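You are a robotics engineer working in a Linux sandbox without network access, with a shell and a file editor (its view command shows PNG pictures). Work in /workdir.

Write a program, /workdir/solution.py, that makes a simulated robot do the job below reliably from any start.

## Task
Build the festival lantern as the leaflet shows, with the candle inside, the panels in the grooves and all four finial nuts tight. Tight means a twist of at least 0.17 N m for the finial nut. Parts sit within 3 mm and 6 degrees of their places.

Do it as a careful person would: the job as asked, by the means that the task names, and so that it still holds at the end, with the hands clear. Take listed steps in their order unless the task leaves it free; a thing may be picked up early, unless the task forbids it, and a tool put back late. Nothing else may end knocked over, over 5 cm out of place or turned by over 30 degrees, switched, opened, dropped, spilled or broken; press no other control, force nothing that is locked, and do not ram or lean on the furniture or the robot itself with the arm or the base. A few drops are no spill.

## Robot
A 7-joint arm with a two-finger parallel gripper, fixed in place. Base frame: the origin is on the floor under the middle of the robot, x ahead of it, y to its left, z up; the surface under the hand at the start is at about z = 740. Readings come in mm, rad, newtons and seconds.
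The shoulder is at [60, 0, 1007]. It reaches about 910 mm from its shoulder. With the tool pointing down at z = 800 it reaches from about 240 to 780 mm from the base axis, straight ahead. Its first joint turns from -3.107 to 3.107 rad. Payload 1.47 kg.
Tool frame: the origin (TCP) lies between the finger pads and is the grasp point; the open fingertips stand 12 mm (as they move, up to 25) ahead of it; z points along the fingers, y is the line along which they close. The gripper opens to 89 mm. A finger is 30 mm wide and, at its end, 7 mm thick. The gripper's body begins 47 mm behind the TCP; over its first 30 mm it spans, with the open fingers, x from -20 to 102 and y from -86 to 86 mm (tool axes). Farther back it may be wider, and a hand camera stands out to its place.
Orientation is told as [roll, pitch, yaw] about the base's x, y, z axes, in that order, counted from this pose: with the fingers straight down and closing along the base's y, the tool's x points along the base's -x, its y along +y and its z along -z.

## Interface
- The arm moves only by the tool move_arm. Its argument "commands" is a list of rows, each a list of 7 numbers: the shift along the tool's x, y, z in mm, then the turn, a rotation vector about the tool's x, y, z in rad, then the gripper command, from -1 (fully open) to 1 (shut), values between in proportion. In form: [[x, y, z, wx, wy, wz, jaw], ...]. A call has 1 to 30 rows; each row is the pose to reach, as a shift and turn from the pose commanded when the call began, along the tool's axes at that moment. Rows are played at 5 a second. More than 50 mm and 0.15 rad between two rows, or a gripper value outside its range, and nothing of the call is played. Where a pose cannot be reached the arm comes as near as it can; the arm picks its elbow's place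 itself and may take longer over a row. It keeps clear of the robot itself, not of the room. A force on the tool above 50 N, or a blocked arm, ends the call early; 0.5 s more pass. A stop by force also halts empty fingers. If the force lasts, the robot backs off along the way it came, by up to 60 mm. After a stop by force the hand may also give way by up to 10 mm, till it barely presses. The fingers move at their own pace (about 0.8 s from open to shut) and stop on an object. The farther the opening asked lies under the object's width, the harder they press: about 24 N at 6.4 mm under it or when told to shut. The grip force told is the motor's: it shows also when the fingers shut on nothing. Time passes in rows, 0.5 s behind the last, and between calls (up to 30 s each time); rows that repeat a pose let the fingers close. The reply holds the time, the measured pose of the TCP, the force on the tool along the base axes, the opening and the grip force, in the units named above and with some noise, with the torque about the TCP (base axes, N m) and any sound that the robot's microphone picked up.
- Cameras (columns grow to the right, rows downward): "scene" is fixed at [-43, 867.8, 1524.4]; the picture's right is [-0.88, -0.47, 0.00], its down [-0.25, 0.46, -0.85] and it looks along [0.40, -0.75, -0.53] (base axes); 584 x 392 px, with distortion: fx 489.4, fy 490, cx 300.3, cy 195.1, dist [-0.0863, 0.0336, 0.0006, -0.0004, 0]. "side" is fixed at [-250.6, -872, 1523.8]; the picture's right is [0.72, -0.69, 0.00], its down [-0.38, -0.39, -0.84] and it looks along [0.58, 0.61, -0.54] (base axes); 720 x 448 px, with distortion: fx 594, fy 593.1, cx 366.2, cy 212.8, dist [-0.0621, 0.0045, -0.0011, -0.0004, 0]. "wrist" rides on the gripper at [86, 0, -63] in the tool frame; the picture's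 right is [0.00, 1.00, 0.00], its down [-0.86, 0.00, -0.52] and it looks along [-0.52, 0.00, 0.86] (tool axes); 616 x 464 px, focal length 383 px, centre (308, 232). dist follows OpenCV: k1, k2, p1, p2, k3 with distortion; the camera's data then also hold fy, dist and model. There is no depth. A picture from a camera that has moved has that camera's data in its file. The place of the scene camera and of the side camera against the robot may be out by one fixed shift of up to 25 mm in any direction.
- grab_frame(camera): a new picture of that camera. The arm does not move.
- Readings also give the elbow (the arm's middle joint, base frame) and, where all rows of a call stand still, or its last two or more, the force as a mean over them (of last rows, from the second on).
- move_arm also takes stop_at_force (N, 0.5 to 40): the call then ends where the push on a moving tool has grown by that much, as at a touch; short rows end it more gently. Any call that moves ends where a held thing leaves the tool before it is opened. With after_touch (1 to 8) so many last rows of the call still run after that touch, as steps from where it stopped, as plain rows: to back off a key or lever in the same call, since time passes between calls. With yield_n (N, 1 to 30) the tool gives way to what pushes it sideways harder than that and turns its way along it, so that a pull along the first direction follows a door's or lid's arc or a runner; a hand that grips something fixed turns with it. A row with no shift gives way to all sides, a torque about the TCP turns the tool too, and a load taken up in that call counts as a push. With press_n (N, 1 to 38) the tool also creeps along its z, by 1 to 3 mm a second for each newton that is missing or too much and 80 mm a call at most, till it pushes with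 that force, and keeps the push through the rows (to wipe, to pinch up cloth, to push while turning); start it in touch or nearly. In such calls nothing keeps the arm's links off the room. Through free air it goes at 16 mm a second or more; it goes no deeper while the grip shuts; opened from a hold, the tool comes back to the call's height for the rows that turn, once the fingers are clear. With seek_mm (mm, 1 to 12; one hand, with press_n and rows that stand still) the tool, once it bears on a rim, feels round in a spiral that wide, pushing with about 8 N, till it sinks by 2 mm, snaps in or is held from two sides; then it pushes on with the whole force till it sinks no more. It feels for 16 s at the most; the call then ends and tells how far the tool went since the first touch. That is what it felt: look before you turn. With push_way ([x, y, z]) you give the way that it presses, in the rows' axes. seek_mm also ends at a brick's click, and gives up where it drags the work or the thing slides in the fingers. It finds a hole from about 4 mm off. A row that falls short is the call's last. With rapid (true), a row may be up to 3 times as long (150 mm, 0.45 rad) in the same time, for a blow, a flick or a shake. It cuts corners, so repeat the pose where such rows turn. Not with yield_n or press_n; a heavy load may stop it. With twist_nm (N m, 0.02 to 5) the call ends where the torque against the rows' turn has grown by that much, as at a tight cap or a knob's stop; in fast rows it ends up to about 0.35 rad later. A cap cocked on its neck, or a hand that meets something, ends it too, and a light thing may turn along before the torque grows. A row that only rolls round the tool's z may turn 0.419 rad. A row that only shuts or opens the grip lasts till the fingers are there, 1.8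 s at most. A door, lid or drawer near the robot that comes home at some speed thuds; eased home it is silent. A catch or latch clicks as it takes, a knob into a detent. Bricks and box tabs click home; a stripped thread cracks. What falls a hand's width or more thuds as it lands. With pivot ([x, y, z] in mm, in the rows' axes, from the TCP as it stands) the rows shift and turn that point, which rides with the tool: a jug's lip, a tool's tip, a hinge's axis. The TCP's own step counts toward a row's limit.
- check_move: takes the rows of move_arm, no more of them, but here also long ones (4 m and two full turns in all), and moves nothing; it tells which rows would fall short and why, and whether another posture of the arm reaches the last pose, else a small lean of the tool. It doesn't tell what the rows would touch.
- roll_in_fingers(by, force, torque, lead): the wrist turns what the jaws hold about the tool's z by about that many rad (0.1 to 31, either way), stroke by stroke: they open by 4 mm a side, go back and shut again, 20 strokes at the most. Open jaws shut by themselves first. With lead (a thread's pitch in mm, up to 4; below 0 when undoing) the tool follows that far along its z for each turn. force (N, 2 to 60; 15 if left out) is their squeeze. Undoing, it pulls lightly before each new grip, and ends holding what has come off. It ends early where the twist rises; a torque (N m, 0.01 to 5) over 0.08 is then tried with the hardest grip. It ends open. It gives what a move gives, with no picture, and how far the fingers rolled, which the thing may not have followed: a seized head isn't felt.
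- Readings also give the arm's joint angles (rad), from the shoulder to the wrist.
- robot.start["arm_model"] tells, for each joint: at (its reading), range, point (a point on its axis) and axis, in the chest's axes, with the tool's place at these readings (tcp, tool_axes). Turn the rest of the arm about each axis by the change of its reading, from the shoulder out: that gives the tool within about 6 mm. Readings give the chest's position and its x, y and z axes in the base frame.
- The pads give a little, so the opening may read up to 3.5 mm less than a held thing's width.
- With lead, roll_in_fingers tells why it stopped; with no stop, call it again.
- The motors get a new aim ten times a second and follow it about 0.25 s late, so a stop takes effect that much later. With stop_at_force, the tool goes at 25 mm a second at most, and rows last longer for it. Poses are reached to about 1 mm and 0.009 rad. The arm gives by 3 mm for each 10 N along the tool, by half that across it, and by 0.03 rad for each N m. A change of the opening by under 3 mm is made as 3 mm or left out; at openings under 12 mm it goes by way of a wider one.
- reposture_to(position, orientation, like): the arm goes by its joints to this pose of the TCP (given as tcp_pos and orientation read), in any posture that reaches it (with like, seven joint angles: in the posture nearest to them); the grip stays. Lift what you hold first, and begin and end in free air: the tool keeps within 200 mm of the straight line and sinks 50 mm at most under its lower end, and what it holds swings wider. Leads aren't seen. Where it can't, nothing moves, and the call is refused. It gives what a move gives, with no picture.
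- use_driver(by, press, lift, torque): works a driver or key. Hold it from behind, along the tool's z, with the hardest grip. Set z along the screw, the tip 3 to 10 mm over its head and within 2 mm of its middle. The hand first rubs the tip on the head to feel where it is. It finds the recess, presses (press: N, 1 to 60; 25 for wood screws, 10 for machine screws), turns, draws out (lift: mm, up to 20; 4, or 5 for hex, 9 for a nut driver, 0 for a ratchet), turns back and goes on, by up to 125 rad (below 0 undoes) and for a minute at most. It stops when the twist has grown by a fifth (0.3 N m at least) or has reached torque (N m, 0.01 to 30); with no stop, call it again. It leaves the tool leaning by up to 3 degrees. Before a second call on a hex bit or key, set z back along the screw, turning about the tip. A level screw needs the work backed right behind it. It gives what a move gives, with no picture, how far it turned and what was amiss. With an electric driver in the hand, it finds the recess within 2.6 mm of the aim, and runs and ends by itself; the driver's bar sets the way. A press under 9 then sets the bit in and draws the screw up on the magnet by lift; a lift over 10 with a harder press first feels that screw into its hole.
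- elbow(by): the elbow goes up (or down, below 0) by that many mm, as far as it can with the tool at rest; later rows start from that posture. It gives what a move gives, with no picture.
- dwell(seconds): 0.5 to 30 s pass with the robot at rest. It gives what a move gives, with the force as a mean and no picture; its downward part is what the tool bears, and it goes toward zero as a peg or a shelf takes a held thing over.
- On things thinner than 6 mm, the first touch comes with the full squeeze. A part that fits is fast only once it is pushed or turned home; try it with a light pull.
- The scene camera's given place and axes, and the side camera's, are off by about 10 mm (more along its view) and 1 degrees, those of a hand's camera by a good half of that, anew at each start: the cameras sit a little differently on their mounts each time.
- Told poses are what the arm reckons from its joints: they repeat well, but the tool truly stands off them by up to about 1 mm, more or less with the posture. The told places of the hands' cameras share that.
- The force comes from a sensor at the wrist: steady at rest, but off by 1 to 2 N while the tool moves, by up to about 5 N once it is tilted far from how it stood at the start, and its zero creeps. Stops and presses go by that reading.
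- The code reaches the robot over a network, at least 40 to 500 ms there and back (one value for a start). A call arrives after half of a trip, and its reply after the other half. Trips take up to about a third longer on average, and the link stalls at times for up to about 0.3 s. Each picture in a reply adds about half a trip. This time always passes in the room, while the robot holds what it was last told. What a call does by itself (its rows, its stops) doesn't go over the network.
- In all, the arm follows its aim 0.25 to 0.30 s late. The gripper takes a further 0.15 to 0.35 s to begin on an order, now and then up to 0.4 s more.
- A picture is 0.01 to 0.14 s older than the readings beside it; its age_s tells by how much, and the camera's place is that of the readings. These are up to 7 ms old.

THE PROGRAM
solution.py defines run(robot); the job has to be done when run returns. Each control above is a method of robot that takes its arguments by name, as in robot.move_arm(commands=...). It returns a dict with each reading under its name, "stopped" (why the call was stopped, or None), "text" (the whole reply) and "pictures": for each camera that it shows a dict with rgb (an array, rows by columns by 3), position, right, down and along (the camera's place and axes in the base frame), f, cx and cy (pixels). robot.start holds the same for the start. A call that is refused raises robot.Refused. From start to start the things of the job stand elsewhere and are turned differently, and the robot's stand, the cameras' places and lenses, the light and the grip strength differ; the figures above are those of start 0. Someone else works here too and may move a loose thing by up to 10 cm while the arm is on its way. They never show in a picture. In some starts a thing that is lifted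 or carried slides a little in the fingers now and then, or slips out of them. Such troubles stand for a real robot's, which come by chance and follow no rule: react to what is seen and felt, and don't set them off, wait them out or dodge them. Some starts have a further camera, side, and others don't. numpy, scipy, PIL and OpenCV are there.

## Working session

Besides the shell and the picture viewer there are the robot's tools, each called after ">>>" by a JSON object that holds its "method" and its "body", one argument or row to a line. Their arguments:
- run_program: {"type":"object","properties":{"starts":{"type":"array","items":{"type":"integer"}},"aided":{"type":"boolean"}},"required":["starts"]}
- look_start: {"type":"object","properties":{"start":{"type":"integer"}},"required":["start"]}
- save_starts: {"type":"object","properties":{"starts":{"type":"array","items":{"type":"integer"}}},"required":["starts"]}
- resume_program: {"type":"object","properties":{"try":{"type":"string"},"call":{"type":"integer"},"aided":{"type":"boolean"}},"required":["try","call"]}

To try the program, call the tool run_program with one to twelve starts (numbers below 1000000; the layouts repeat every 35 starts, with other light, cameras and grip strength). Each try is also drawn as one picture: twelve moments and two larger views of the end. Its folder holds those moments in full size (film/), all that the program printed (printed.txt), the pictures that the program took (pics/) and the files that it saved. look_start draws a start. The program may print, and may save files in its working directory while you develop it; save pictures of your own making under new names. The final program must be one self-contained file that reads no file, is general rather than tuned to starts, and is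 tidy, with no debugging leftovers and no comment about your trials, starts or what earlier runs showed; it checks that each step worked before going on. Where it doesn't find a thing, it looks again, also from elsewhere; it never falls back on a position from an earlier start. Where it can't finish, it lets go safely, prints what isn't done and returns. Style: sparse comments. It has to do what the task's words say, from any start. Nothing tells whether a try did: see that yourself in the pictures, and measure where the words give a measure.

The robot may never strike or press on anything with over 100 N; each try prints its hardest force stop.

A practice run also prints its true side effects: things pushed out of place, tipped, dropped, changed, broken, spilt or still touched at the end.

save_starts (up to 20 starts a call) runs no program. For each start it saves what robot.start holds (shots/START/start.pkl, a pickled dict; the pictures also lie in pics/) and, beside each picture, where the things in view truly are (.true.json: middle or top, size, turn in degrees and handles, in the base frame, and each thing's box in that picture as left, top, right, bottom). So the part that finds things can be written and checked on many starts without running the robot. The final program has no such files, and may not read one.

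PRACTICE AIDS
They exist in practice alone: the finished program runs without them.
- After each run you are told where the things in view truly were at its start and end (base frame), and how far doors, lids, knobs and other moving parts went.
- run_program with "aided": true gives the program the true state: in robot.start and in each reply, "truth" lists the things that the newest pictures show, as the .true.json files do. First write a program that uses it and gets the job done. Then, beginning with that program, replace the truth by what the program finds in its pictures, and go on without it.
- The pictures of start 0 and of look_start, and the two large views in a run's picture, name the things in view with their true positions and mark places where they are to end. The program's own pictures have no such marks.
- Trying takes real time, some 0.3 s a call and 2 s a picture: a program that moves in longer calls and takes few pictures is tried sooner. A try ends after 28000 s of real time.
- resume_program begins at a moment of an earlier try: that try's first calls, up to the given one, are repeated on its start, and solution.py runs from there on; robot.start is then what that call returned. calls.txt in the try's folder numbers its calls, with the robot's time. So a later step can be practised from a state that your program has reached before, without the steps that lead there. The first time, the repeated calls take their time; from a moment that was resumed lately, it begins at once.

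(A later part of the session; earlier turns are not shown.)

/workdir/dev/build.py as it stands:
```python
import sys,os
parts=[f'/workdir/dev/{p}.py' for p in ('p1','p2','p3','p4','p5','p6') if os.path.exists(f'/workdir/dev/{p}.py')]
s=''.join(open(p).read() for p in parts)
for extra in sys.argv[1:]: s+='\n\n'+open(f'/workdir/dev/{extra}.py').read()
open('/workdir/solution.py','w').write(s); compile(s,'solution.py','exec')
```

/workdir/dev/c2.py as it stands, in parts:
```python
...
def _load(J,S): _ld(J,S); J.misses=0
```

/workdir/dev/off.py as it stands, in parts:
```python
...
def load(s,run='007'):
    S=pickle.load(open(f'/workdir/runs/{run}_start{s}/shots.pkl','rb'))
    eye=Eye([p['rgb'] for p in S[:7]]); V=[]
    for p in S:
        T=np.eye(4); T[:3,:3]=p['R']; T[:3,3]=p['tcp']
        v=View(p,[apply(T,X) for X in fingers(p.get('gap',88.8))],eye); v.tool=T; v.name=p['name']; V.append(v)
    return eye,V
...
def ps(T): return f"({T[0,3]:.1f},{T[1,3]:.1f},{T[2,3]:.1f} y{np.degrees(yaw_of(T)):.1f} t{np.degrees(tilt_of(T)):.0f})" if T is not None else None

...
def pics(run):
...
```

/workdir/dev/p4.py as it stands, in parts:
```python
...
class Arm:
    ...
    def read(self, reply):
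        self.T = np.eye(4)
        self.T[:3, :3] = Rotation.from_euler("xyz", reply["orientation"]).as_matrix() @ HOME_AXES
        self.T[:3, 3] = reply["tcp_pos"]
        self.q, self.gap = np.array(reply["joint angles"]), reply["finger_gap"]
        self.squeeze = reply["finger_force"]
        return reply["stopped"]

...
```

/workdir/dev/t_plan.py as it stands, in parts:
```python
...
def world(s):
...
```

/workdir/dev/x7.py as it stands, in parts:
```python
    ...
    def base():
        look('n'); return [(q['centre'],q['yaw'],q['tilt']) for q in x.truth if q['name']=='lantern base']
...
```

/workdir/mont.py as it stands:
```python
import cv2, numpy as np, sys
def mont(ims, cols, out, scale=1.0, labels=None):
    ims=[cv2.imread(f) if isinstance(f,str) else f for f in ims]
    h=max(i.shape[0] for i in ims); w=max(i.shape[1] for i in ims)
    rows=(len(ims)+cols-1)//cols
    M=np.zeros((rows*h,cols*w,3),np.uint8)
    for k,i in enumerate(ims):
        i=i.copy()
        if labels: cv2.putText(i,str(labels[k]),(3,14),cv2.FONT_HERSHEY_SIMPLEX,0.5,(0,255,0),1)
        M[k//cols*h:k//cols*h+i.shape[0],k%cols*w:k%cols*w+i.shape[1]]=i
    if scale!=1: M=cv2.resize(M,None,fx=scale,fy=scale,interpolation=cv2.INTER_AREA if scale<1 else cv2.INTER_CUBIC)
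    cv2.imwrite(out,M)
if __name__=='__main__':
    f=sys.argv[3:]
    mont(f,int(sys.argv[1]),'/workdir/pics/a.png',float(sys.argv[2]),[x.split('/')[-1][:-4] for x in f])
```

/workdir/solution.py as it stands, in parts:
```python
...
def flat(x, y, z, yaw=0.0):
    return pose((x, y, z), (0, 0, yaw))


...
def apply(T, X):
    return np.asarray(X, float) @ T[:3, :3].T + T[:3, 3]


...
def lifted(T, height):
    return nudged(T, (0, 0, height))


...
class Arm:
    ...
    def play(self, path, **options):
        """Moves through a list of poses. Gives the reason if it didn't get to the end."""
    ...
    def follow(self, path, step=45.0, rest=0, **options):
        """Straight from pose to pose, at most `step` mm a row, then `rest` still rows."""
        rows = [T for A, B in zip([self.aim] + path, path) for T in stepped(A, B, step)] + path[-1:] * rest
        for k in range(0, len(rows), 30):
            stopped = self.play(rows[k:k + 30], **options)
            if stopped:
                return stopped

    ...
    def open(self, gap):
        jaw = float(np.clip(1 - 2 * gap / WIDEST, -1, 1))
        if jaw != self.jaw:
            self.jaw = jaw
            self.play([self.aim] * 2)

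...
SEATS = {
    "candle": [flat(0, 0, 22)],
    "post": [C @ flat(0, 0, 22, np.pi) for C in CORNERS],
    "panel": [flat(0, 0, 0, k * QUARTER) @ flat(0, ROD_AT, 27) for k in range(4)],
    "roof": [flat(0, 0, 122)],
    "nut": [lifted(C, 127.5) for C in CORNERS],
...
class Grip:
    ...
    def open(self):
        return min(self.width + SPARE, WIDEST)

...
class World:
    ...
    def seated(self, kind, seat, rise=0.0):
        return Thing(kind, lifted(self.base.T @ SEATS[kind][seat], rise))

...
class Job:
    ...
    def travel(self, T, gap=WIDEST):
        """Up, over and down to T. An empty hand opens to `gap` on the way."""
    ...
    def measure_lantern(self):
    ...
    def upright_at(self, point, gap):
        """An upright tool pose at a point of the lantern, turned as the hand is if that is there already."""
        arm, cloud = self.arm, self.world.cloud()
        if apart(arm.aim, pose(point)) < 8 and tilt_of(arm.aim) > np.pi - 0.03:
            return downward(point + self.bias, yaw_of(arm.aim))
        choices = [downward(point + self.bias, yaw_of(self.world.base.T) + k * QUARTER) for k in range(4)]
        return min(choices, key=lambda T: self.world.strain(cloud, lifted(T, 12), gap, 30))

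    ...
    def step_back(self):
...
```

>>> {"method": "run_program", "body": {
  "starts": [1110,1121,1132,1143,1154,1165,1176,1187,1198,1209]
}}

```text
start 1110: the program ran to its end; ended at 1672 s after 512 calls; force stops 0; side effects: none; picture: runs/064_start1110/film.png
truly, at the start (base frame, mm): lantern base middle [380.0, 433.0, 810.0], turned 43.0 degrees; electric candle middle [284.0, 649.0, 774.0], turned 141.0 degrees; lantern roof middle [328.0, 781.0, 767.0], turned 131.0 degrees; grooved post middle [113.0, 678.0, 802.0], turned -34.0 degrees; grooved post middle [171.0, 638.0, 802.0], turned 56.0 degrees; grooved post middle [73.0, 620.0, 802.0], turned 146.0 degrees; grooved post middle [131.0, 580.0, 802.0], turned -124.0 degrees; lantern panel middle [537.0, 360.0, 799.0], turned -47.0 degrees; lantern panel middle [573.0, 394.0, 799.0], turned -47.0 degrees; lantern panel middle [610.0, 428.0, 799.0], turned -47.0 degrees; lantern panel middle [646.0, 463.0, 799.0], turned -47.0 degrees; finial nut middle [454.0, 249.0, 752.0], turned -171.0 degrees; finial nut middle [593.0, 218.0, 752.0], turned -19.0 degrees; finial nut middle [582.0, 105.0, 752.0], turned -1.0 degrees; finial nut middle [715.0, 402.0, 752.0], turned 88.0 degrees; post holder middle [122.0, 629.0, 755.0], turned -34.0 degrees
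truly, at the end (base frame, mm): lantern base middle [380.0, 433.0, 810.0], turned 43.0 degrees; electric candle middle [380.0, 433.0, 796.0], turned 109.0 degrees; lantern roof middle [380.0, 434.0, 889.0], turned 133.0 degrees; grooved post middle [312.0, 435.0, 812.0], turned -46.0 degrees; grooved post middle [377.0, 365.0, 812.0], turned 43.0 degrees; grooved post middle [448.0, 431.0, 812.0], turned 133.0 degrees; grooved post middle [382.0, 501.0, 812.0], turned -136.0 degrees; lantern panel middle [415.0, 467.0, 814.0], turned 133.0 degrees; lantern panel middle [345.0, 400.0, 814.0], turned 133.0 degrees; lantern panel middle [347.0, 467.0, 814.0], turned 43.0 degrees; lantern panel middle [413.0, 399.0, 814.0], turned 43.0 degrees; finial nut middle [382.0, 501.0, 880.0], turned -147.0 degrees; finial nut middle [448.0, 431.0, 880.0], turned 31.0 degrees; finial nut middle [378.0, 365.0, 880.0], turned 10.0 degrees; finial nut middle [312.0, 435.0, 880.0], turned 150.0 degrees; post holder middle [122.0, 629.0, 755.0], turned -34.0 degrees

start 1121: the program ran to its end; ended at 2068 s after 745 calls; force stops 0; side effects: none; picture: runs/064_start1121/film.png
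truly, at the start (base frame, mm): lantern base middle [611.0, 446.0, 810.0], turned -116.0 degrees; electric candle middle [509.0, 282.0, 774.0], turned 59.0 degrees; lantern roof middle [462.0, 635.0, 767.0], turned -32.0 degrees; grooved post middle [280.0, 569.0, 802.0], turned -39.0 degrees; grooved post middle [335.0, 525.0, 802.0], turned 51.0 degrees; grooved post middle [236.0, 515.0, 802.0], turned 141.0 degrees; grooved post middle [291.0, 471.0, 802.0], turned -129.0 degrees; lantern panel middle [669.0, 172.0, 799.0], turned -17.0 degrees; lantern panel middle [684.0, 220.0, 799.0], turned -17.0 degrees; lantern panel middle [698.0, 268.0, 799.0], turned -17.0 degrees; lantern panel middle [712.0, 316.0, 799.0], turned -17.0 degrees; finial nut middle [783.0, 30.0, 750.0], turned 114.0 degrees; finial nut middle [515.0, 132.0, 752.0], turned -101.0 degrees; finial nut middle [755.0, 13.0, 752.0], turned 3.0 degrees; finial nut middle [611.0, 69.0, 752.0], turned -72.0 degrees; post holder middle [286.0, 520.0, 755.0], turned -39.0 degrees
truly, at the end (base frame, mm): lantern base middle [503.0, 410.0, 810.0], turned -116.0 degrees; electric candle middle [502.0, 410.0, 796.0], turned 78.0 degrees; lantern roof middle [502.0, 410.0, 889.0], turned -26.0 degrees; grooved post middle [438.0, 387.0, 812.0], turned -26.0 degrees; grooved post middle [525.0, 346.0, 812.0], turned 63.0 degrees; grooved post middle [567.0, 432.0, 812.0], turned 154.0 degrees; grooved post middle [480.0, 474.0, 812.0], turned -117.0 degrees; lantern panel middle [546.0, 389.0, 814.0], turned 64.0 degrees; lantern panel middle [524.0, 453.0, 814.0], turned -26.0 degrees; lantern panel middle [481.0, 367.0, 814.0], turned -26.0 degrees; lantern panel middle [459.0, 431.0, 814.0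], turned 64.0 degrees; finial nut middle [525.0, 346.0, 880.0], turned -83.0 degrees; finial nut middle [439.0, 387.0, 880.0], turned -79.0 degrees; finial nut middle [481.0, 474.0, 880.0], turned 38.0 degrees; finial nut middle [567.0, 432.0, 880.0], turned -51.0 degrees; panel holder middle [691.0, 243.0, 753.0], turned -16.0 degrees
Setback: the post has left the fingers
Setback: the panel has left the fingers
Setback: the nut has left the fingers

start 1132: the program ran to its end; ended at 1726 s after 512 calls; force stops 0; side effects: none; picture: runs/064_start1132/film.png
truly, at the start (base frame, mm): lantern base middle [358.0, 347.0, 810.0], turned 26.0 degrees; electric candle middle [69.0, 619.0, 774.0], turned -142.0 degrees; lantern roof middle [248.0, 646.0, 767.0], turned 162.0 degrees; grooved post middle [94.0, 534.0, 802.0], turned -39.0 degrees; grooved post middle [148.0, 490.0, 802.0], turned 51.0 degrees; grooved post middle [50.0, 479.0, 802.0], turned 141.0 degrees; grooved post middle [105.0, 436.0, 802.0], turned -129.0 degrees; lantern panel middle [531.0, 158.0, 799.0], turned -39.0 degrees; lantern panel middle [562.0, 197.0, 799.0], turned -39.0 degrees; lantern panel middle [594.0, 235.0, 799.0], turned -39.0 degrees; lantern panel middle [626.0, 274.0, 799.0], turned -39.0 degrees; finial nut middle [448.0, 156.0, 752.0], turned 146.0 degrees; finial nut middle [629.0, 351.0, 752.0], turned -113.0 degrees; finial nut middle [457.0, 69.0, 752.0], turned -121.0 degrees; finial nut middle [639.0, 110.0, 764.0], turned 116.0 degrees; post holder middle [99.0, 485.0, 755.0], turned -39.0 degrees
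truly, at the end (base frame, mm): lantern base middle [358.0, 347.0, 810.0], turned 26.0 degrees; electric candle middle [358.0, 347.0, 796.0], turned 154.0 degrees; lantern roof middle [358.0, 348.0, 889.0], turned 116.0 degrees; grooved post middle [294.0, 369.0, 812.0], turned -64.0 degrees; grooved post middle [336.0, 283.0, 812.0], turned 25.0 degrees; grooved post middle [380.0, 411.0, 812.0], turned -154.0 degrees; grooved post middle [422.0, 325.0, 812.0], turned 116.0 degrees; lantern panel middle [402.0, 368.0, 814.0], turned 116.0 degrees; lantern panel middle [315.0, 326.0, 814.0], turned 116.0 degrees; lantern panel middle [337.0, 390.0, 814.0], turned 26.0 degrees; lantern panel middle [379.0, 304.0, 814.0], turned 26.0 degrees; finial nut middle [335.0, 283.0, 880.0], turned 161.0 degrees; finial nut middle [293.0, 369.0, 880.0], turned -139.0 degrees; finial nut middle [380.0, 411.0, 880.0], turned -91.0 degrees; finial nut middle [422.0, 325.0, 880.0], turned 100.0 degrees; post holder middle [99.0, 485.0, 755.0], turned -39.0 degrees

start 1143: the program ran to its end; ended at 1751 s after 527 calls; force stops 0; side effects: none; picture: runs/064_start1143/film.png
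truly, at the start (base frame, mm): lantern base middle [501.0, 443.0, 810.0], turned 157.0 degrees; electric candle middle [467.0, 298.0, 774.0], turned -139.0 degrees; lantern roof middle [365.0, 670.0, 767.0], turned -128.0 degrees; grooved post middle [292.0, 549.0, 802.0], turned -60.0 degrees; grooved post middle [327.0, 489.0, 802.0], turned 30.0 degrees; grooved post middle [231.0, 514.0, 802.0], turned 120.0 degrees; grooved post middle [267.0, 453.0, 802.0], turned -150.0 degrees; lantern panel middle [599.0, 213.0, 799.0], turned -45.0 degrees; lantern panel middle [634.0, 248.0, 799.0], turned -45.0 degrees; lantern panel middle [670.0, 284.0, 799.0], turned -45.0 degrees; lantern panel middle [705.0, 319.0, 799.0], turned -45.0 degrees; finial nut middle [713.0, -3.0, 752.0], turned -62.0 degrees; finial nut middle [725.0, 145.0, 752.0], turned -70.0 degrees; finial nut middle [572.0, 163.0, 752.0], turned 36.0 degrees; finial nut middle [885.0, 193.0, 752.0], turned 140.0 degrees; finial holder middle [771.0, 120.0, 750.0], turned -45.0 degrees
truly, at the end (base frame, mm): lantern base middle [476.0, 431.0, 810.0], turned 157.0 degrees; electric candle middle [476.0, 432.0, 796.0], turned -103.0 degrees; lantern roof middle [477.0, 432.0, 889.0], turned -113.0 degrees; grooved post middle [413.0, 406.0, 812.0], turned -22.0 degrees; grooved post middle [501.0, 368.0, 812.0], turned 66.0 degrees; grooved post middle [539.0, 457.0, 812.0], turned 158.0 degrees; grooved post middle [451.0, 495.0, 812.0], turned -114.0 degrees; lantern panel middle [495.0, 476.0, 814.0], turned -23.0 degrees; lantern panel middle [457.0, 388.0, 814.0], turned -23.0 degrees; lantern panel middle [521.0, 412.0, 814.0], turned 67.0 degrees; lantern panel middle [431.0, 450.0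, 814.0], turned -113.0 degrees; finial nut middle [539.0, 457.0, 880.0], turned 24.0 degrees; finial nut middle [451.0, 494.0, 880.0], turned 46.0 degrees; finial nut middle [413.0, 406.0, 880.0], turned 32.0 degrees; finial nut middle [501.0, 368.0, 880.0], turned 143.0 degrees; leaflet middle [702.0, 550.0, 873.0], turned -43.0 degrees

start 1154: the program ran to its end; ended at 2042 s after 726 calls; force stops 0; side effects: none; picture: runs/064_start1154/film.png
truly, at the start (base frame, mm): lantern base middle [504.0, 457.0, 810.0], turned -153.0 degrees; electric candle middle [460.0, 311.0, 774.0], turned -112.0 degrees; lantern roof middle [339.0, 601.0, 767.0], turned 147.0 degrees; grooved post middle [176.0, 531.0, 802.0], turned -32.0 degrees; grooved post middle [235.0, 495.0, 802.0], turned 58.0 degrees; grooved post middle [139.0, 472.0, 802.0], turned 148.0 degrees; grooved post middle [198.0, 435.0, 802.0], turned -122.0 degrees; lantern panel middle [502.0, 222.0, 799.0], turned -51.0 degrees; lantern panel middle [541.0, 253.0, 799.0], turned -51.0 degrees; lantern panel middle [580.0, 284.0, 799.0], turned -51.0 degrees; lantern panel middle [619.0, 315.0, 799.0], turned -51.0 degrees; finial nut middle [456.0, 104.0, 752.0], turned 152.0 degrees; finial nut middle [634.0, 33.0, 752.0], turned -152.0 degrees; finial nut middle [668.0, 241.0, 754.0], turned 14.0 degrees; finial nut middle [776.0, 236.0, 752.0], turned 133.0 degrees; post holder middle [187.0, 483.0, 755.0], turned -32.0 degrees
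truly, at the end (base frame, mm): lantern base middle [468.0, 444.0, 810.0], turned -154.0 degrees; electric candle middle [468.0, 444.0, 796.0], turned 140.0 degrees; lantern roof middle [469.0, 444.0, 889.0], turned 116.0 degrees; grooved post middle [404.0, 465.0, 812.0], turned -63.0 degrees; grooved post middle [446.0, 379.0, 812.0], turned 27.0 degrees; grooved post middle [533.0, 422.0, 812.0], turned 116.0 degrees; grooved post middle [490.0, 508.0, 812.0], turned -153.0 degrees; lantern panel middle [511.0, 465.0, 814.0], turned 117.0 degrees; lantern panel middle [425.0, 422.0, 814.0], turned 116.0 degrees; lantern panel middle [490.0, 401.0, 814.0], turned -154.0 degrees; lantern panel middle [447.0, 486.0, 814.0], turned 26.0 degrees; finial nut middle [446.0, 379.0, 880.0], turned 168.0 degrees; finial nut middle [489.0, 508.0, 880.0], turned -107.0 degrees; finial nut middle [532.0, 422.0, 880.0], turned -137.0 degrees; finial nut middle [403.0, 465.0, 880.0], turned 87.0 degrees; post holder middle [187.0, 483.0, 755.0], turned -32.0 degrees
Setback: the post has left the fingers
Setback: the panel has left the fingers

start 1165: the program ran to its end; ended at 1741 s after 501 calls; force stops 0; side effects: none; picture: runs/064_start1165/film.png
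truly, at the start (base frame, mm): lantern base middle [445.0, 329.0, 810.0], turned 131.0 degrees; electric candle middle [228.0, 625.0, 774.0], turned 131.0 degrees; lantern roof middle [350.0, 503.0, 767.0], turned -56.0 degrees; grooved post middle [214.0, 410.0, 802.0], turned -28.0 degrees; grooved post middle [276.0, 377.0, 802.0], turned 62.0 degrees; grooved post middle [181.0, 349.0, 802.0], turned 152.0 degrees; grooved post middle [243.0, 315.0, 802.0], turned -118.0 degrees; lantern panel middle [528.0, 128.0, 799.0], turned -29.0 degrees; lantern panel middle [552.0, 172.0, 799.0], turned -29.0 degrees; lantern panel middle [577.0, 216.0, 799.0], turned -29.0 degrees; lantern panel middle [601.0, 259.0, 799.0], turned -29.0 degrees; finial nut middle [665.0, -75.0, 752.0], turned -137.0 degrees; finial nut middle [523.0, 4.0, 752.0], turned -56.0 degrees; finial nut middle [690.0, 335.0, 752.0], turned -120.0 degrees; finial nut middle [648.0, 66.0, 752.0], turned 130.0 degrees; post holder middle [229.0, 363.0, 755.0], turned -28.0 degrees
truly, at the end (base frame, mm): lantern base middle [445.0, 329.0, 810.0], turned 132.0 degrees; electric candle middle [446.0, 329.0, 796.0], turned 98.0 degrees; lantern roof middle [446.0, 329.0, 889.0], turned -48.0 degrees; grooved post middle [378.0, 333.0, 812.0], turned -48.0 degrees; grooved post middle [441.0, 262.0, 812.0], turned 41.0 degrees; grooved post middle [513.0, 325.0, 812.0], turned 131.0 degrees; grooved post middle [450.0, 397.0, 812.0], turned -139.0 degrees; lantern panel middle [482.0, 361.0, 814.0], turned -48.0 degrees; lantern panel middle [410.0, 297.0, 814.0], turned -49.0 degrees; lantern panel middle [477.0, 293.0, 814.0], turned 41.0 degrees; lantern panel middle [414.0, 366.0, 814.0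], turned 41.0 degrees; finial nut middle [377.0, 333.0, 880.0], turned -90.0 degrees; finial nut middle [513.0, 325.0, 880.0], turned -40.0 degrees; finial nut middle [441.0, 261.0, 880.0], turned -76.0 degrees; finial nut middle [449.0, 397.0, 880.0], turned -142.0 degrees; panel holder middle [562.0, 190.0, 753.0], turned -29.0 degrees

start 1176: the program ran to its end; ended at 1852 s after 603 calls; force stops 0; side effects: none; picture: runs/064_start1176/film.png
truly, at the start (base frame, mm): lantern base middle [400.0, 372.0, 810.0], turned -172.0 degrees; electric candle middle [244.0, 297.0, 774.0], turned 90.0 degrees; lantern roof middle [269.0, 601.0, 767.0], turned -125.0 degrees; grooved post middle [123.0, 493.0, 802.0], turned -12.0 degrees; grooved post middle [192.0, 479.0, 802.0], turned 78.0 degrees; grooved post middle [109.0, 425.0, 802.0], turned 168.0 degrees; grooved post middle [178.0, 410.0, 802.0], turned -102.0 degrees; lantern panel middle [456.0, 194.0, 799.0], turned -56.0 degrees; lantern panel middle [498.0, 222.0, 799.0], turned -56.0 degrees; lantern panel middle [539.0, 250.0, 799.0], turned -56.0 degrees; lantern panel middle [581.0, 278.0, 799.0], turned -56.0 degrees; finial nut middle [614.0, 370.0, 752.0], turned 61.0 degrees; finial nut middle [706.0, 286.0, 752.0], turned 102.0 degrees; finial nut middle [687.0, 238.0, 752.0], turned 160.0 degrees; finial nut middle [744.0, 255.0, 752.0], turned 45.0 degrees; post holder middle [150.0, 452.0, 755.0], turned -12.0 degrees
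truly, at the end (base frame, mm): lantern base middle [399.0, 372.0, 810.0], turned -172.0 degrees; electric candle middle [398.0, 372.0, 796.0], turned 37.0 degrees; lantern roof middle [398.0, 372.0, 889.0], turned -172.0 degrees; grooved post middle [345.0, 413.0, 812.0], turned -82.0 degrees; grooved post middle [358.0, 318.0, 812.0], turned 7.0 degrees; grooved post middle [453.0, 331.0, 812.0], turned 97.0 degrees; grooved post middle [440.0, 426.0, 812.0], turned -172.0 degrees; lantern panel middle [446.0, 379.0, 814.0], turned 98.0 degrees; lantern panel middle [392.0, 419.0, 814.0], turned 7.0 degrees; lantern panel middle [351.0, 366.0, 814.0], turned 98.0 degrees; lantern panel middle [406.0, 324.0, 814.0], turned 8.0 degrees; finial nut middle [440.0, 426.0, 880.0], turned 117.0 degrees; finial nut middle [453.0, 331.0, 880.0], turned 95.0 degrees; finial nut middle [358.0, 318.0, 880.0], turned 144.0 degrees; finial nut middle [345.0, 413.0, 880.0], turned 122.0 degrees; post holder middle [150.0, 452.0, 755.0], turned -12.0 degrees
Setback: the nut has left the fingers
Setback: the nut has moved

start 1187: the program ran to its end; ended at 1533 s after 479 calls; force stops 0; side effects: none; picture: runs/064_start1187/film.png
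truly, at the start (base frame, mm): lantern base middle [487.0, 320.0, 810.0], turned 86.0 degrees; electric candle middle [327.0, 362.0, 774.0], turned 179.0 degrees; lantern roof middle [377.0, 598.0, 767.0], turned -147.0 degrees; grooved post middle [166.0, 589.0, 802.0], turned -50.0 degrees; grooved post middle [211.0, 536.0, 802.0], turned 40.0 degrees; grooved post middle [112.0, 544.0, 802.0], turned 130.0 degrees; grooved post middle [158.0, 490.0, 802.0], turned -140.0 degrees; lantern panel middle [557.0, 149.0, 799.0], turned -46.0 degrees; lantern panel middle [592.0, 184.0, 799.0], turned -46.0 degrees; lantern panel middle [628.0, 219.0, 799.0], turned -46.0 degrees; lantern panel middle [664.0, 254.0, 799.0], turned -46.0 degrees; finial nut middle [429.0, 165.0, 752.0], turned -92.0 degrees; finial nut middle [788.0, 237.0, 752.0], turned -6.0 degrees; finial nut middle [751.0, 318.0, 752.0], turned 97.0 degrees; finial nut middle [597.0, 460.0, 752.0], turned -89.0 degrees; panel holder middle [611.0, 203.0, 753.0], turned -46.0 degrees
truly, at the end (base frame, mm): lantern base middle [487.0, 319.0, 810.0], turned 86.0 degrees; electric candle middle [487.0, 320.0, 796.0], turned 116.0 degrees; lantern roof middle [487.0, 319.0, 889.0], turned 176.0 degrees; grooved post middle [442.0, 371.0, 812.0], turned -93.0 degrees; grooved post middle [436.0, 275.0, 812.0], turned -5.0 degrees; grooved post middle [532.0, 268.0, 812.0], turned 86.0 degrees; grooved post middle [538.0, 364.0, 812.0], turned 177.0 degrees; lantern panel middle [535.0, 317.0, 814.0], turned 86.0 degrees; lantern panel middle [490.0, 368.0, 814.0], turned -4.0 degrees; lantern panel middle [439.0, 323.0, 814.0], turned 86.0 degrees; lantern panel middle [484.0, 272.0, 814.0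], turned -4.0 degrees; finial nut middle [538.0, 364.0, 880.0], turned -78.0 degrees; finial nut middle [442.0, 370.0, 880.0], turned -3.0 degrees; finial nut middle [532.0, 268.0, 880.0], turned 143.0 degrees; finial nut middle [436.0, 275.0, 880.0], turned -105.0 degrees; panel holder middle [607.0, 199.0, 753.0], turned -45.0 degrees

start 1198: the program ran to its end; ended at 1762 s after 533 calls; force stops 0; side effects: none; picture: runs/064_start1198/film.png
truly, at the start (base frame, mm): lantern base middle [375.0, -33.0, 810.0], turned -126.0 degrees; electric candle middle [375.0, -250.0, 774.0], turned 47.0 degrees; lantern roof middle [588.0, -55.0, 767.0], turned 145.0 degrees; grooved post middle [448.0, 245.0, 802.0], turned -88.0 degrees; grooved post middle [451.0, 175.0, 802.0], turned 2.0 degrees; grooved post middle [378.0, 242.0, 802.0], turned 92.0 degrees; grooved post middle [381.0, 172.0, 802.0], turned -178.0 degrees; lantern panel middle [448.0, -236.0, 799.0], turned -99.0 degrees; lantern panel middle [497.0, -244.0, 799.0], turned -99.0 degrees; lantern panel middle [547.0, -252.0, 799.0], turned -99.0 degrees; lantern panel middle [596.0, -260.0, 799.0], turned -99.0 degrees; finial nut middle [607.0, -495.0, 752.0], turned 73.0 degrees; finial nut middle [659.0, -402.0, 752.0], turned 103.0 degrees; finial nut middle [667.0, -256.0, 752.0], turned -116.0 degrees; finial nut middle [603.0, -401.0, 752.0], turned -134.0 degrees; finial holder middle [480.0, -410.0, 750.0], turned -90.0 degrees
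truly, at the end (base frame, mm): lantern base middle [375.0, -34.0, 810.0], turned -127.0 degrees; electric candle middle [374.0, -34.0, 796.0], turned 160.0 degrees; lantern roof middle [375.0, -35.0, 889.0], turned 143.0 degrees; grooved post middle [365.0, 33.0, 812.0], turned -126.0 degrees; grooved post middle [308.0, -44.0, 812.0], turned -37.0 degrees; grooved post middle [385.0, -102.0, 812.0], turned 54.0 degrees; grooved post middle [442.0, -25.0, 812.0], turned 145.0 degrees; lantern panel middle [413.0, -63.0, 814.0], turned 53.0 degrees; lantern panel middle [404.0, 4.0, 814.0], turned -37.0 degrees; lantern panel middle [336.0, -6.0, 814.0], turned 54.0 degrees; lantern panel middle [346.0, -73.0, 814.0], turned -36.0 degrees; finial nut middle [365.0, 33.0, 880.0], turned 160.0 degrees; finial nut middle [385.0, -102.0, 880.0], turned 69.0 degrees; finial nut middle [442.0, -25.0, 880.0], turned -103.0 degrees; finial nut middle [308.0, -44.0, 880.0], turned -154.0 degrees; post holder middle [414.0, 209.0, 755.0], turned -88.0 degrees
Setback: the panel has moved

start 1209: the program ran to its end; ended at 1693 s after 484 calls; force stops 0; side effects: none; picture: runs/064_start1209/film.png
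truly, at the start (base frame, mm): lantern base middle [439.0, 392.0, 810.0], turned -133.0 degrees; electric candle middle [344.0, 509.0, 774.0], turned 31.0 degrees; lantern roof middle [490.0, 570.0, 767.0], turned -47.0 degrees; grooved post middle [196.0, 750.0, 802.0], turned -7.0 degrees; grooved post middle [265.0, 741.0, 802.0], turned 83.0 degrees; grooved post middle [187.0, 680.0, 802.0], turned 173.0 degrees; grooved post middle [257.0, 672.0, 802.0], turned -97.0 degrees; lantern panel middle [523.0, 278.0, 799.0], turned -47.0 degrees; lantern panel middle [560.0, 312.0, 799.0], turned -47.0 degrees; lantern panel middle [597.0, 346.0, 799.0], turned -47.0 degrees; lantern panel middle [633.0, 380.0, 799.0], turned -47.0 degrees; finial nut middle [411.0, 254.0, 752.0], turned 129.0 degrees; finial nut middle [547.0, 148.0, 752.0], turned 108.0 degrees; finial nut middle [658.0, 125.0, 752.0], turned -116.0 degrees; finial nut middle [661.0, 259.0, 764.0], turned -65.0 degrees; post holder middle [226.0, 711.0, 755.0], turned -7.0 degrees
truly, at the end (base frame, mm): lantern base middle [438.0, 391.0, 810.0], turned -133.0 degrees; electric candle middle [438.0, 391.0, 796.0], turned 18.0 degrees; lantern roof middle [439.0, 392.0, 889.0], turned -43.0 degrees; grooved post middle [370.0, 389.0, 812.0], turned -43.0 degrees; grooved post middle [440.0, 323.0, 812.0], turned 47.0 degrees; grooved post middle [506.0, 394.0, 812.0], turned 138.0 degrees; grooved post middle [436.0, 459.0, 812.0], turned -133.0 degrees; lantern panel middle [471.0, 426.0, 814.0], turned -43.0 degrees; lantern panel middle [405.0, 356.0, 814.0], turned -43.0 degrees; lantern panel middle [473.0, 358.0, 814.0], turned 47.0 degrees; lantern panel middle [403.0, 424.0, 814.0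], turned 47.0 degrees; finial nut middle [506.0, 394.0, 880.0], turned 124.0 degrees; finial nut middle [436.0, 459.0, 880.0], turned 143.0 degrees; finial nut middle [370.0, 389.0, 880.0], turned -66.0 degrees; finial nut middle [440.0, 324.0, 880.0], turned -85.0 degrees; panel holder middle [576.0, 327.0, 753.0], turned -46.0 degrees
```

```bash
cd /workdir
cat > /tmp/a.py <<'E'
import numpy as np
R={
1110:[(380,433,43),(380,433),(380,434,133),[(312,435,-46),(377,365,43),(448,431,133),(382,501,-136)],[(415,467,133),(345,400,133),(347,467,43),(413,399,43)]],
1121:[(503,410,-116),(502,410),(502,410,-26),[(438,387,-26),(525,346,63),(567,432,154),(480,474,-117)],[(546,389,64),(524,453,-26),(481,367,-26),(459,431,64)]],
1132:[(358,347,26),(358,347),(358,348,116),[(294,369,-64),(336,283,25),(380,411,-154),(422,325,116)],[(402,368,116),(315,326,116),(337,390,26),(379,304,26)]],
1143:[(476,431,157),(476,432),(477,432,-113),[(413,406,-22),(501,368,66),(539,457,158),(451,495,-114)],[(495,476,-23),(457,388,-23),(521,412,67),(431,450,-113)]],
1154:[(468,444,-154),(468,444),(469,444,116),[(404,465,-63),(446,379,27),(533,422,116),(490,508,-153)],[(511,465,117),(425,422,116),(490,401,-154),(447,486,26)]],
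1165:[(445,329,132),(446,329),(446,329,-48),[(378,333,-48),(441,262,41),(513,325,131),(450,397,-139)],[(482,361,-48),(410,297,-49),(477,293,41),(414,366,41)]],
1176:[(399,372,-172),(398,372),(398,372,-172),[(345,413,-82),(358,318,7),(453,331,97),(440,426,-172)],[(446,379,98),(392,419,7),(351,366,98),(406,324,8)]],
1187:[(487,319,86),(487,320),(487,319,176),[(442,371,-93),(436,275,-5),(532,268,86),(538,364,177)],[(535,317,86),(490,368,-4),(439,323,86),(484,272,-4)]],
1198:[(375,-34,-127),(374,-34),(375,-35,143),[(365,33,-126),(308,-44,-37),(385,-102,54),(442,-25,145)],[(413,-63,53),(404,4,-37),(336,-6,54),(346,-73,-36)]],
1209:[(438,391,-133),(438,391),(439,392,-43),[(370,389,-43),(440,323,47),(506,394,138),(436,459,-133)],[(471,426,-43),(405,356,-43),(473,358,47),(403,424,47)]]}
w=lambda a,p:abs((a+p/2)%p-p/2)
for s,(b,c,r,po,pa) in R.items():
    z=lambda p:complex(p[0]-b[0],p[1]-b[1])*np.exp(-1j*np.radians(b[2]))
    d=[abs(z(c)),abs(z(r))]; a=[w(r[2]-b[2],90)]
    for p in po:
        k=min(range(4),key=lambda k:abs(z(p)-(48+48j)*1j**k)); d.append(abs(z(p)-(48+48j)*1j**k)); a.append(w(p[2]-b[2]-90*k-180,360))
    for p in pa:
        k=min(range(4),key=lambda k:abs(z(p)-48j*1j**k)); d.append(abs(z(p)-48j*1j**k)); a.append(w(p[2]-b[2]-90*k,180))
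    print(s,'worst mm %.1f'%max(d),'deg',a)
E
python3 /tmp/a.py; cat dev/x6.py dev/xc.py | head -90; tail -22 runs/064_start1165/calls.txt
```

```text
1110 worst mm 1.3 deg [0.0, 1.0, 0.0, 0.0, 1.0, 0.0, 0.0, 0.0, 0.0]
1121 worst mm 1.2 deg [0.0, 0.0, 1.0, 0.0, 1.0, 0.0, 0.0, 0.0, 0.0]
1132 worst mm 1.0 deg [0.0, 0.0, 1.0, 0.0, 0.0, 0.0, 0.0, 0.0, 0.0]
1143 worst mm 1.4 deg [0.0, 1.0, 1.0, 1.0, 1.0, 0.0, 0.0, 0.0, 0.0]
1154 worst mm 1.1 deg [0.0, 1.0, 1.0, 0.0, 1.0, 1.0, 0.0, 0.0, 0.0]
1165 worst mm 1.7 deg [0.0, 0.0, 1.0, 1.0, 1.0, 0.0, 1.0, 1.0, 1.0]
1176 worst mm 1.0 deg [0.0, 0.0, 1.0, 1.0, 0.0, 0.0, 1.0, 0.0, 0.0]
1187 worst mm 1.4 deg [0.0, 1.0, 1.0, 0.0, 1.0, 0.0, 0.0, 0.0, 0.0]
1198 worst mm 1.1 deg [0.0, 1.0, 0.0, 1.0, 2.0, 0.0, 0.0, 1.0, 1.0]
1209 worst mm 1.4 deg [0.0, 0.0, 0.0, 1.0, 0.0, 0.0, 0.0, 0.0, 0.0]
def run(robot):
    x=X(robot,6); A,look=x.A,x.look
    A.jaw=1-2*A.gap/WIDEST
    def nuts():
        look('n'); return [q['yaw'] for q in x.truth if (q['name']=='finial nut' and q['centre'][2]>800)]
    def yaw(): return round(np.degrees(yaw_of(A.T)),1)
    nuts(); print([q for q in x.truth if q['name']=='finial nut'][-1])
    home=A.aim; A.open(0)
    for k in range(1,46):
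        T=home@flat(0,0,0,0.03*k); tq=[]
        for j in range(1 if k<18 else 5):
            A.play([T]); tq.append(A.reply['wrist_torque'][2])
        if k>=18 or k%4==0: print(k,yaw(),np.round(np.mean(tq),3),tq,A.gap,nuts() if k%2==0 else '')
    A.open(36); A.follow([home])
    for tq in (0.22,0.3,0.6):
        t0=A.reply['time_s']; r=A.roll(1.5,force=15,torque=tq,lead=1.0); print(tq,r,A.reply['fingers rolled'],A.reply['strokes'],A.reply.get('sound'),round(A.reply['time_s']-t0),nuts(),[k for k in A.reply if k not in robot.start]); A.follow([home])
import pickle, os
np.set_printoptions(precision=2,suppress=True,linewidth=170)
class X:
    def __init__(s,robot,start=0):
        s.robot=robot
        s0=pickle.load(open(f'/workdir/shots/{start}/start.pkl','rb'))
        if 'tcp_pos' not in robot.start: robot.start.update(robot.dwell(seconds=0.5))
        for k in ('arm_model','chest position'): robot.start.setdefault(k,s0[k])
        s.A=Arm(robot); s.eye=Eye([s0['pictures']['wrist']['rgb']]); s.SH=[]; s.start=start
    def tr(s,n):
        import json
        return [flat(*x['centre'][:2],x['foot_top_z'][0],np.radians(x['yaw'])) for x in json.load(open(f'/workdir/shots/{s.start}/pics/000_scene.true.json'))['things'] if x['name']==n]
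    def look(s,name):
        A=s.A; r=s.robot.grab_frame(camera='wrist'); pic=r['pictures']['wrist']; v=View(pic,s.eye,A.T.copy(),A.gap); s.truth=r.get('truth')
        s.SH.append(dict(pic,tcp=A.p.copy(),R=A.T[:3,:3].copy(),name=name,gap=A.gap)); pickle.dump(s.SH,open('shots.pkl','wb')); return v
    def go(s,T):
        A=s.A
        if A.p[2]<1010: A.shift((0,0,1015-A.p[2]))
        U=T.copy(); U[2,3]=max(1015,T[2,3]); A.swing(U); A.line(T,rest=2)
    def st(s,t):
        A=s.A; print('   ',t,A.p,A.force,np.array(A.reply['wrist_torque']),A.gap,A.reply['finger_force'],(A.reply['stopped'] or '')[:40],A.reply.get('sound',''))
    def peck(s,T,depth,spacing=1.3,name=''):
        A=s.A
        pts=[(0,0)]+[(spacing*np.cos(a),spacing*np.sin(a)) for a in np.arange(6)*np.pi/3]+[(2*spacing*np.cos(a),2*spacing*np.sin(a)) for a in np.arange(12)*np.pi/6]
        for o in pts:
            U=nudged(T,(*o,0)); A.line(U,rest=1)
            if not A.line(nudged(U,(0,0,-depth)),step=1.5,stop_at_force=3): s.st(f'{name} in {o}'); return True
            s.st(f'{name} stuck {np.round(o,1)}')
        return False
480 1654.7 s move_arm
481 1656.0 s move_arm
482 1671.8 s roll_in_fingers
483 1674.4 s move_arm
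484 1675.4 s move_arm
485 1691.4 s roll_in_fingers
486 1695.3 s move_arm
487 1696.3 s move_arm
488 1705.3 s roll_in_fingers
489 1709.2 s move_arm
490 1710.2 s move_arm
491 1722.6 s roll_in_fingers
492 1724.0 s move_arm
493 1725.0 s move_arm
494 1726.4 s move_arm
495 1728.3 s move_arm
496 1729.4 s move_arm
497 1733.4 s move_arm
498 1735.1 s move_arm
499 1736.3 s move_arm
500 1738.4 s move_arm
501 1740.6 s move_arm
```

View /workdir/runs/064_start1121/film.png

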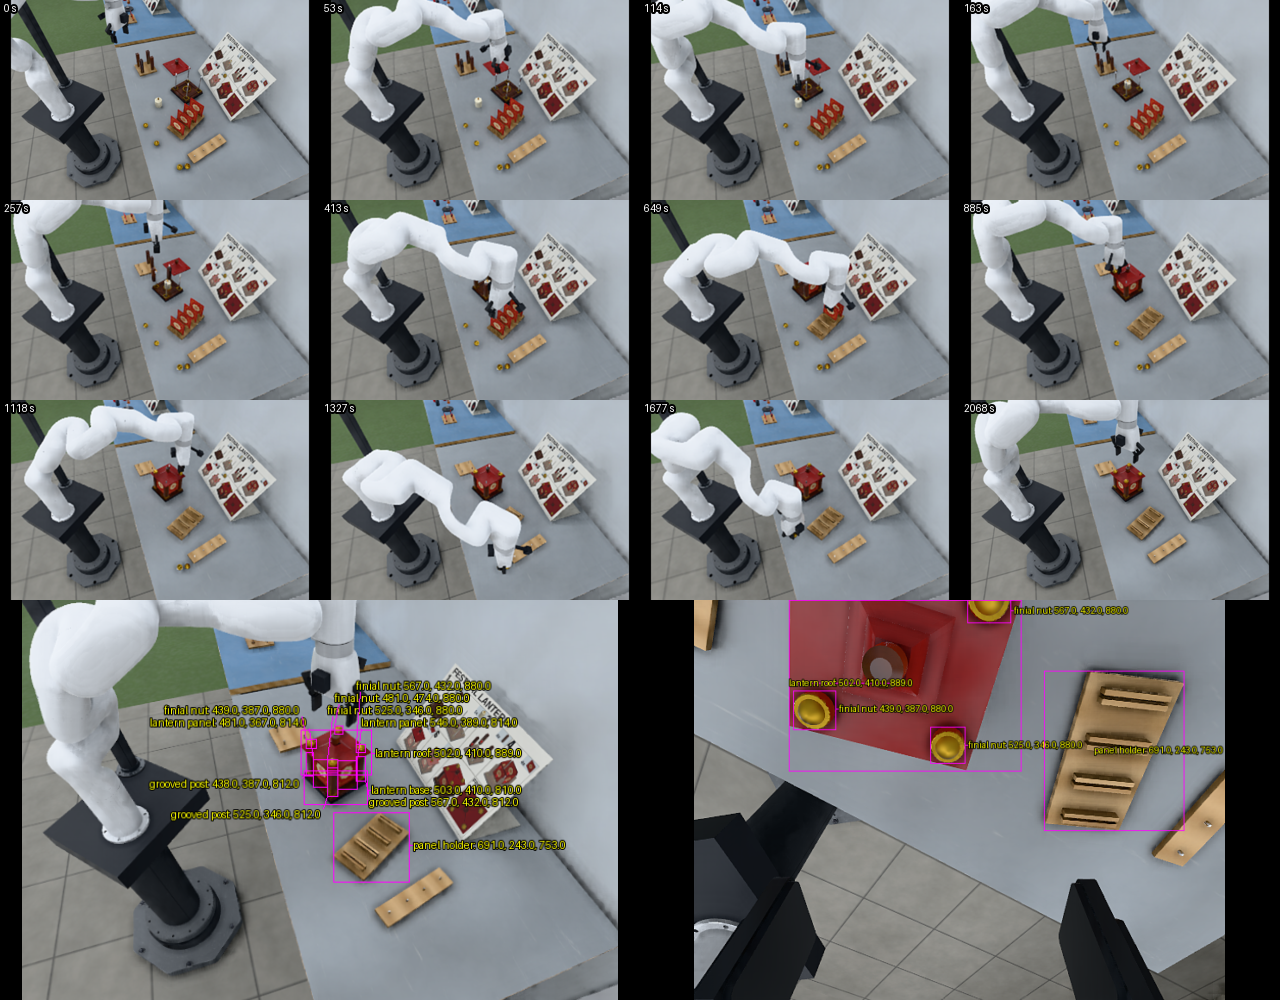

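>>> {"method": "save_starts", "body": {
  "starts": [1165]
}}

```text
shots/1165: start.pkl, pics/000_scene.true.json, pics/000_wrist.true.json, pics/000_side.true.json
```

```bash
cd /workdir && cat > /tmp/a.py <<'E'
import sys; sys.path.insert(0,'/workdir/dev')
from off import *
V,W=pics('064_start1165'); v=V[max(V)]
W.fitted={'candle':[0],'post':[0,1,2,3],'panel':[0,1,2,3],'roof':[0],'nut':[0,1,2,3]}
W.loose=[t for t in W.loose if t.kind not in SEATS]
S=dict(base=W.base.T,fitted=W.fitted,loose=[(t.kind,t.T,t.astray) for t in W.loose],ground=W.ground,spots=W.spots,grip=None,lost_at=None,bias=np.zeros(3),tight={0,1,2,3},misses=0,rounds=2,aim=None,jaw=-1.0,eye=(v.eye.fix,v.eye.grey),what='advance')
pickle.dump({501:S},open('/workdir/runs/064_start1165/states.pkl','wb')); print(ps(W.base.T))
E
python3 /tmp/a.py
cat > dev/x17.py <<'E'
def begin(robot,folder,call):
    S=pickle.load(open(f'/workdir/runs/{folder}/states.pkl','rb'))[call]
    s0=pickle.load(open(f'/workdir/shots/{START}/start.pkl','rb'))
    if 'tcp_pos' not in robot.start: robot.start.update(robot.dwell(seconds=0.5))
    for k in ('arm_model','chest position'): robot.start.setdefault(k,s0[k])
    J=Job(robot); _load(J,S); J.arm.aim=J.arm.T; return J
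def true_yaw(J,p):
    tr=J.robot.grab_frame(camera='wrist')['truth']; tr=J.robot.dwell(seconds=0.5).get('truth') or tr
    n=min((q for q in tr if q['name']=='finial nut'),key=lambda q:np.linalg.norm(np.array(q['centre'])-p))
    return n['yaw'],[q['yaw'] for q in tr if q['name']=='lantern base']
def twist(J,T,n=5):
    tq=[]
    for _ in range(n): J.arm.play([T]); tq.append(J.arm.reply['wrist_torque'][2])
    return np.mean(tq)
def run(robot):
    J=begin(robot,'064_start1165',501); A=J.arm; J.measure_lantern()
    for seat in range(4):
        nut=J.world.seated('nut',seat); home=J.upright_at(apply(nut.T,(0,0,28.5)),39)
        J.travel(home,39); zero=twist(J,home,8); print('nut',seat,nut.middle,'zero %.3f'%zero,true_yaw(J,nut.middle))
        A.open(0); out=[]
        for k in range(0,13):
            t=twist(J,home@flat(0,0,0,0.02*k))-zero; out.append('%.2f'%t+(f'@{true_yaw(J,nut.middle)[0]:.0f}' if k%2==0 else ''))
            if t>0.33: break
        print(' gap',A.gap,' '.join(out)); A.open(39); print(' after',true_yaw(J,nut.middle)); A.follow([lifted(A.aim,30)],step=10)
    J.step_back()
E
python3 dev/build.py dbg x17
```

```text
(445.4,328.8,740.0 y41.2 t0)
```

>>> {"method": "resume_program", "body": {
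  "try": "064_start1165",
  "call": 501,
  "aided": true
}}

```text
start 1165: the program ran to its end; ended at 2177 s after 396 calls; force stops 0; side effects: none; picture: runs/066_start1165/film.png
truly, at the start (base frame, mm): lantern base middle [445.0, 329.0, 810.0], turned 131.0 degrees; electric candle middle [228.0, 625.0, 774.0], turned 131.0 degrees; lantern roof middle [350.0, 503.0, 767.0], turned -56.0 degrees; grooved post middle [214.0, 410.0, 802.0], turned -28.0 degrees; grooved post middle [276.0, 377.0, 802.0], turned 62.0 degrees; grooved post middle [181.0, 349.0, 802.0], turned 152.0 degrees; grooved post middle [243.0, 315.0, 802.0], turned -118.0 degrees; lantern panel middle [528.0, 128.0, 799.0], turned -29.0 degrees; lantern panel middle [552.0, 172.0, 799.0], turned -29.0 degrees; lantern panel middle [577.0, 216.0, 799.0], turned -29.0 degrees; lantern panel middle [601.0, 259.0, 799.0], turned -29.0 degrees; finial nut middle [665.0, -75.0, 752.0], turned -137.0 degrees; finial nut middle [523.0, 4.0, 752.0], turned -56.0 degrees; finial nut middle [690.0, 335.0, 752.0], turned -120.0 degrees; finial nut middle [648.0, 66.0, 752.0], turned 130.0 degrees; post holder middle [229.0, 363.0, 755.0], turned -28.0 degrees
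truly, at the end (base frame, mm): lantern base middle [445.0, 329.0, 810.0], turned 131.0 degrees; electric candle middle [446.0, 329.0, 796.0], turned 98.0 degrees; lantern roof middle [446.0, 329.0, 889.0], turned -49.0 degrees; grooved post middle [378.0, 334.0, 812.0], turned -49.0 degrees; grooved post middle [441.0, 262.0, 812.0], turned 41.0 degrees; grooved post middle [513.0, 325.0, 812.0], turned 131.0 degrees; grooved post middle [450.0, 397.0, 812.0], turned -139.0 degrees; lantern panel middle [482.0, 361.0, 814.0], turned -48.0 degrees; lantern panel middle [410.0, 298.0, 814.0], turned -49.0 degrees; lantern panel middle [477.0, 293.0, 814.0], turned 41.0 degrees; lantern panel middle [414.0, 366.0, 814.0], turned 41.0 degrees; finial nut middle [378.0, 333.0, 880.0], turned -93.0 degrees; finial nut middle [513.0, 325.0, 880.0], turned -42.0 degrees; finial nut middle [441.0, 261.0, 880.0], turned -75.0 degrees; finial nut middle [450.0, 397.0, 880.0], turned -142.0 degrees; panel holder middle [562.0, 190.0, 753.0], turned -29.0 degrees
nut 0 [449.9 396.5 879.5] zero 0.020 (-142.0, [132.0])
 gap 23.5 0.04@-142 0.06 0.05@-143 0.06 0.02@-143 0.05 -0.02@-143 0.02 -0.04@-143 0.02 -0.02@-143 -0.01 -0.06@-142
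 after (-142.0, [131.0])
nut 1 [377.7 333.3 879.5] zero 0.028 (-90.0, [131.0])
 gap 24.1 0.11@-90 0.12 0.17@-91 0.17 0.16@-92 0.14 0.16@-93 0.11 0.10@-93 0.03 0.07@-93 0.07 0.07@-93
 after (-93.0, [131.0])
nut 2 [440.9 261.1 879.5] zero 0.030 (-76.0, [131.0])
 gap 23.1 -0.06@-76 0.00 -0.07@-76 -0.06 -0.07@-75 -0.04 -0.09@-74 -0.03 -0.03@-74 0.03 0.12@-74 0.10 0.12@-75
 after (-75.0, [131.0])
nut 3 [513.1 324.3 879.5] zero 0.034 (-40.0, [131.0])
 gap 23.5 -0.04@-39 -0.05 -0.08@-39 0.05 0.02@-39 0.03 0.08@-39 0.13 0.14@-40 0.14 0.15@-41 0.17 0.11@-42
 after (-42.0, [131.0])
```

```bash
cd /workdir; grep -h "roll" runs/027_start9/log.txt | cut -c1-200 | head -30; grep roll runs/064_start1165/calls.txt | tr '\n' ' '
python3 - <<'E'
s=open('/workdir/dev/x17.py').read(); open('/workdir/dev/xt.py','w').write(s[:s.index('def run')])
E
cat > dev/x18.py <<'E'
def run(robot):
    J=begin(robot,'064_start1165',501); A=J.arm; J.measure_lantern(); D={}
    for seat in (2,1):
        nut=J.world.seated('nut',seat); home=J.upright_at(apply(nut.T,(0,0,28.5)),39)
        def mine(tr): return min((q for q in tr if q['name']=='finial nut'),key=lambda q:np.linalg.norm(np.array(q['centre'])-nut.middle))
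        J.travel(home,39); zero=twist(J,home,6); print('nut',seat,'zero %.3f'%zero,mine(robot.grab_frame(camera='wrist')['truth']))
        A.open(0); out=[]; print(A.gap,A.squeeze)
        for k in list(range(0,-20,-1))+list(range(-20,30)):
            t=twist(J,home@flat(0,0,0,0.035*k),1)-zero; y0=mine(A.reply['truth'])['yaw'] if A.reply.get('truth') else None
            y=mine(robot.grab_frame(camera='wrist')['truth'])['yaw']; out.append((k,t,y0,y,A.gap,A.squeeze,*A.reply['wrist_force']))
        D[seat]=out; print(' '.join(f'{k}:{t:.2f}@{y:.0f}' for k,t,y0,y,*_ in out)); print([o[2] for o in out[:25]])
        A.open(39); A.follow([lifted(home,30)],step=10)
    pickle.dump(D,open('curve.pkl','wb')); J.step_back()
E
python3 dev/build.py dbg xt x18
```

```text
[770s c384] roll 17.994 [550.4, 384.3, 898.3] None None
[838s c387] roll 17.994 [550.6, 384.7, 895.4] None None
[859s c390] roll 1.868 [551.1, 384.5, 895.4] the twist at the wrist rose to the torque asked for None
[876s c393] roll 0.297 [550.9, 384.8, 896.2] the twist at the wrist rose to the torque asked for None
[991s c424] roll 17.994 [521.3, 476.6, 899.7] None None
[1061s c427] roll 17.994 [521.5, 476.7, 895.8] None None
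[1083s c430] roll 2.094 [521.0, 476.5, 895.9] the twist at the wrist rose to the torque asked for None
[1100s c433] roll 0.192 [522.0, 476.9, 896.4] the twist at the wrist rose to the torque asked for None
[1310s c512] roll 17.994 [458.9, 355.7, 898.5] None None
[1379s c515] roll 17.994 [458.8, 356.6, 896.3] None None
[1401s c518] roll 1.745 [458.6, 355.8, 896.0] the twist at the wrist rose to the torque asked for None
[1417s c521] roll 0.175 [459.2, 356.4, 895.9] the twist at the wrist rose to the torque asked for None
[1547s c556] roll 17.977 [429.8, 446.9, 898.7] None None
[1616s c559] roll 17.977 [429.8, 447.2, 897.5] None None
[1637s c562] roll 1.501 [430.1, 447.1, 897.5] the twist at the wrist rose to the torque asked for None
[1653s c565] roll 0.367 [429.8, 447.2, 895.7] the twist at the wrist rose to the torque asked for None
306 709.6 s roll_in_fingers 309 777.9 s roll_in_fingers 312 799.5 s roll_in_fingers 315 812.1 s roll_in_fingers 318 825.2 s roll_in_fingers 321 838.7 s roll_in_fingers 324 857.4 s roll_in_fingers 360 989.7 s roll_in_fingers 363 1059.6 s roll_in_fingers 366 1081.4 s roll_in_fingers 369 1110.1 s roll_in_fingers 372 1130.9 s roll_in_fingers 375 1160.5 s roll_in_fingers 378 1176.0 s roll_in_fingers 424 1328.5 s roll_in_fingers 427 1398.6 s roll_in_fingers 430 1420.1 s roll_in_fingers 433 1438.5 s roll_in_fingers 476 1581.5 s roll_in_fingers 479 1649.7 s roll_in_fingers 482 1671.8 s roll_in_fingers 485 1691.4 s roll_in_fingers 488 1705.3 s roll_in_fingers 491 1722.6 s roll_in_fingers 
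```

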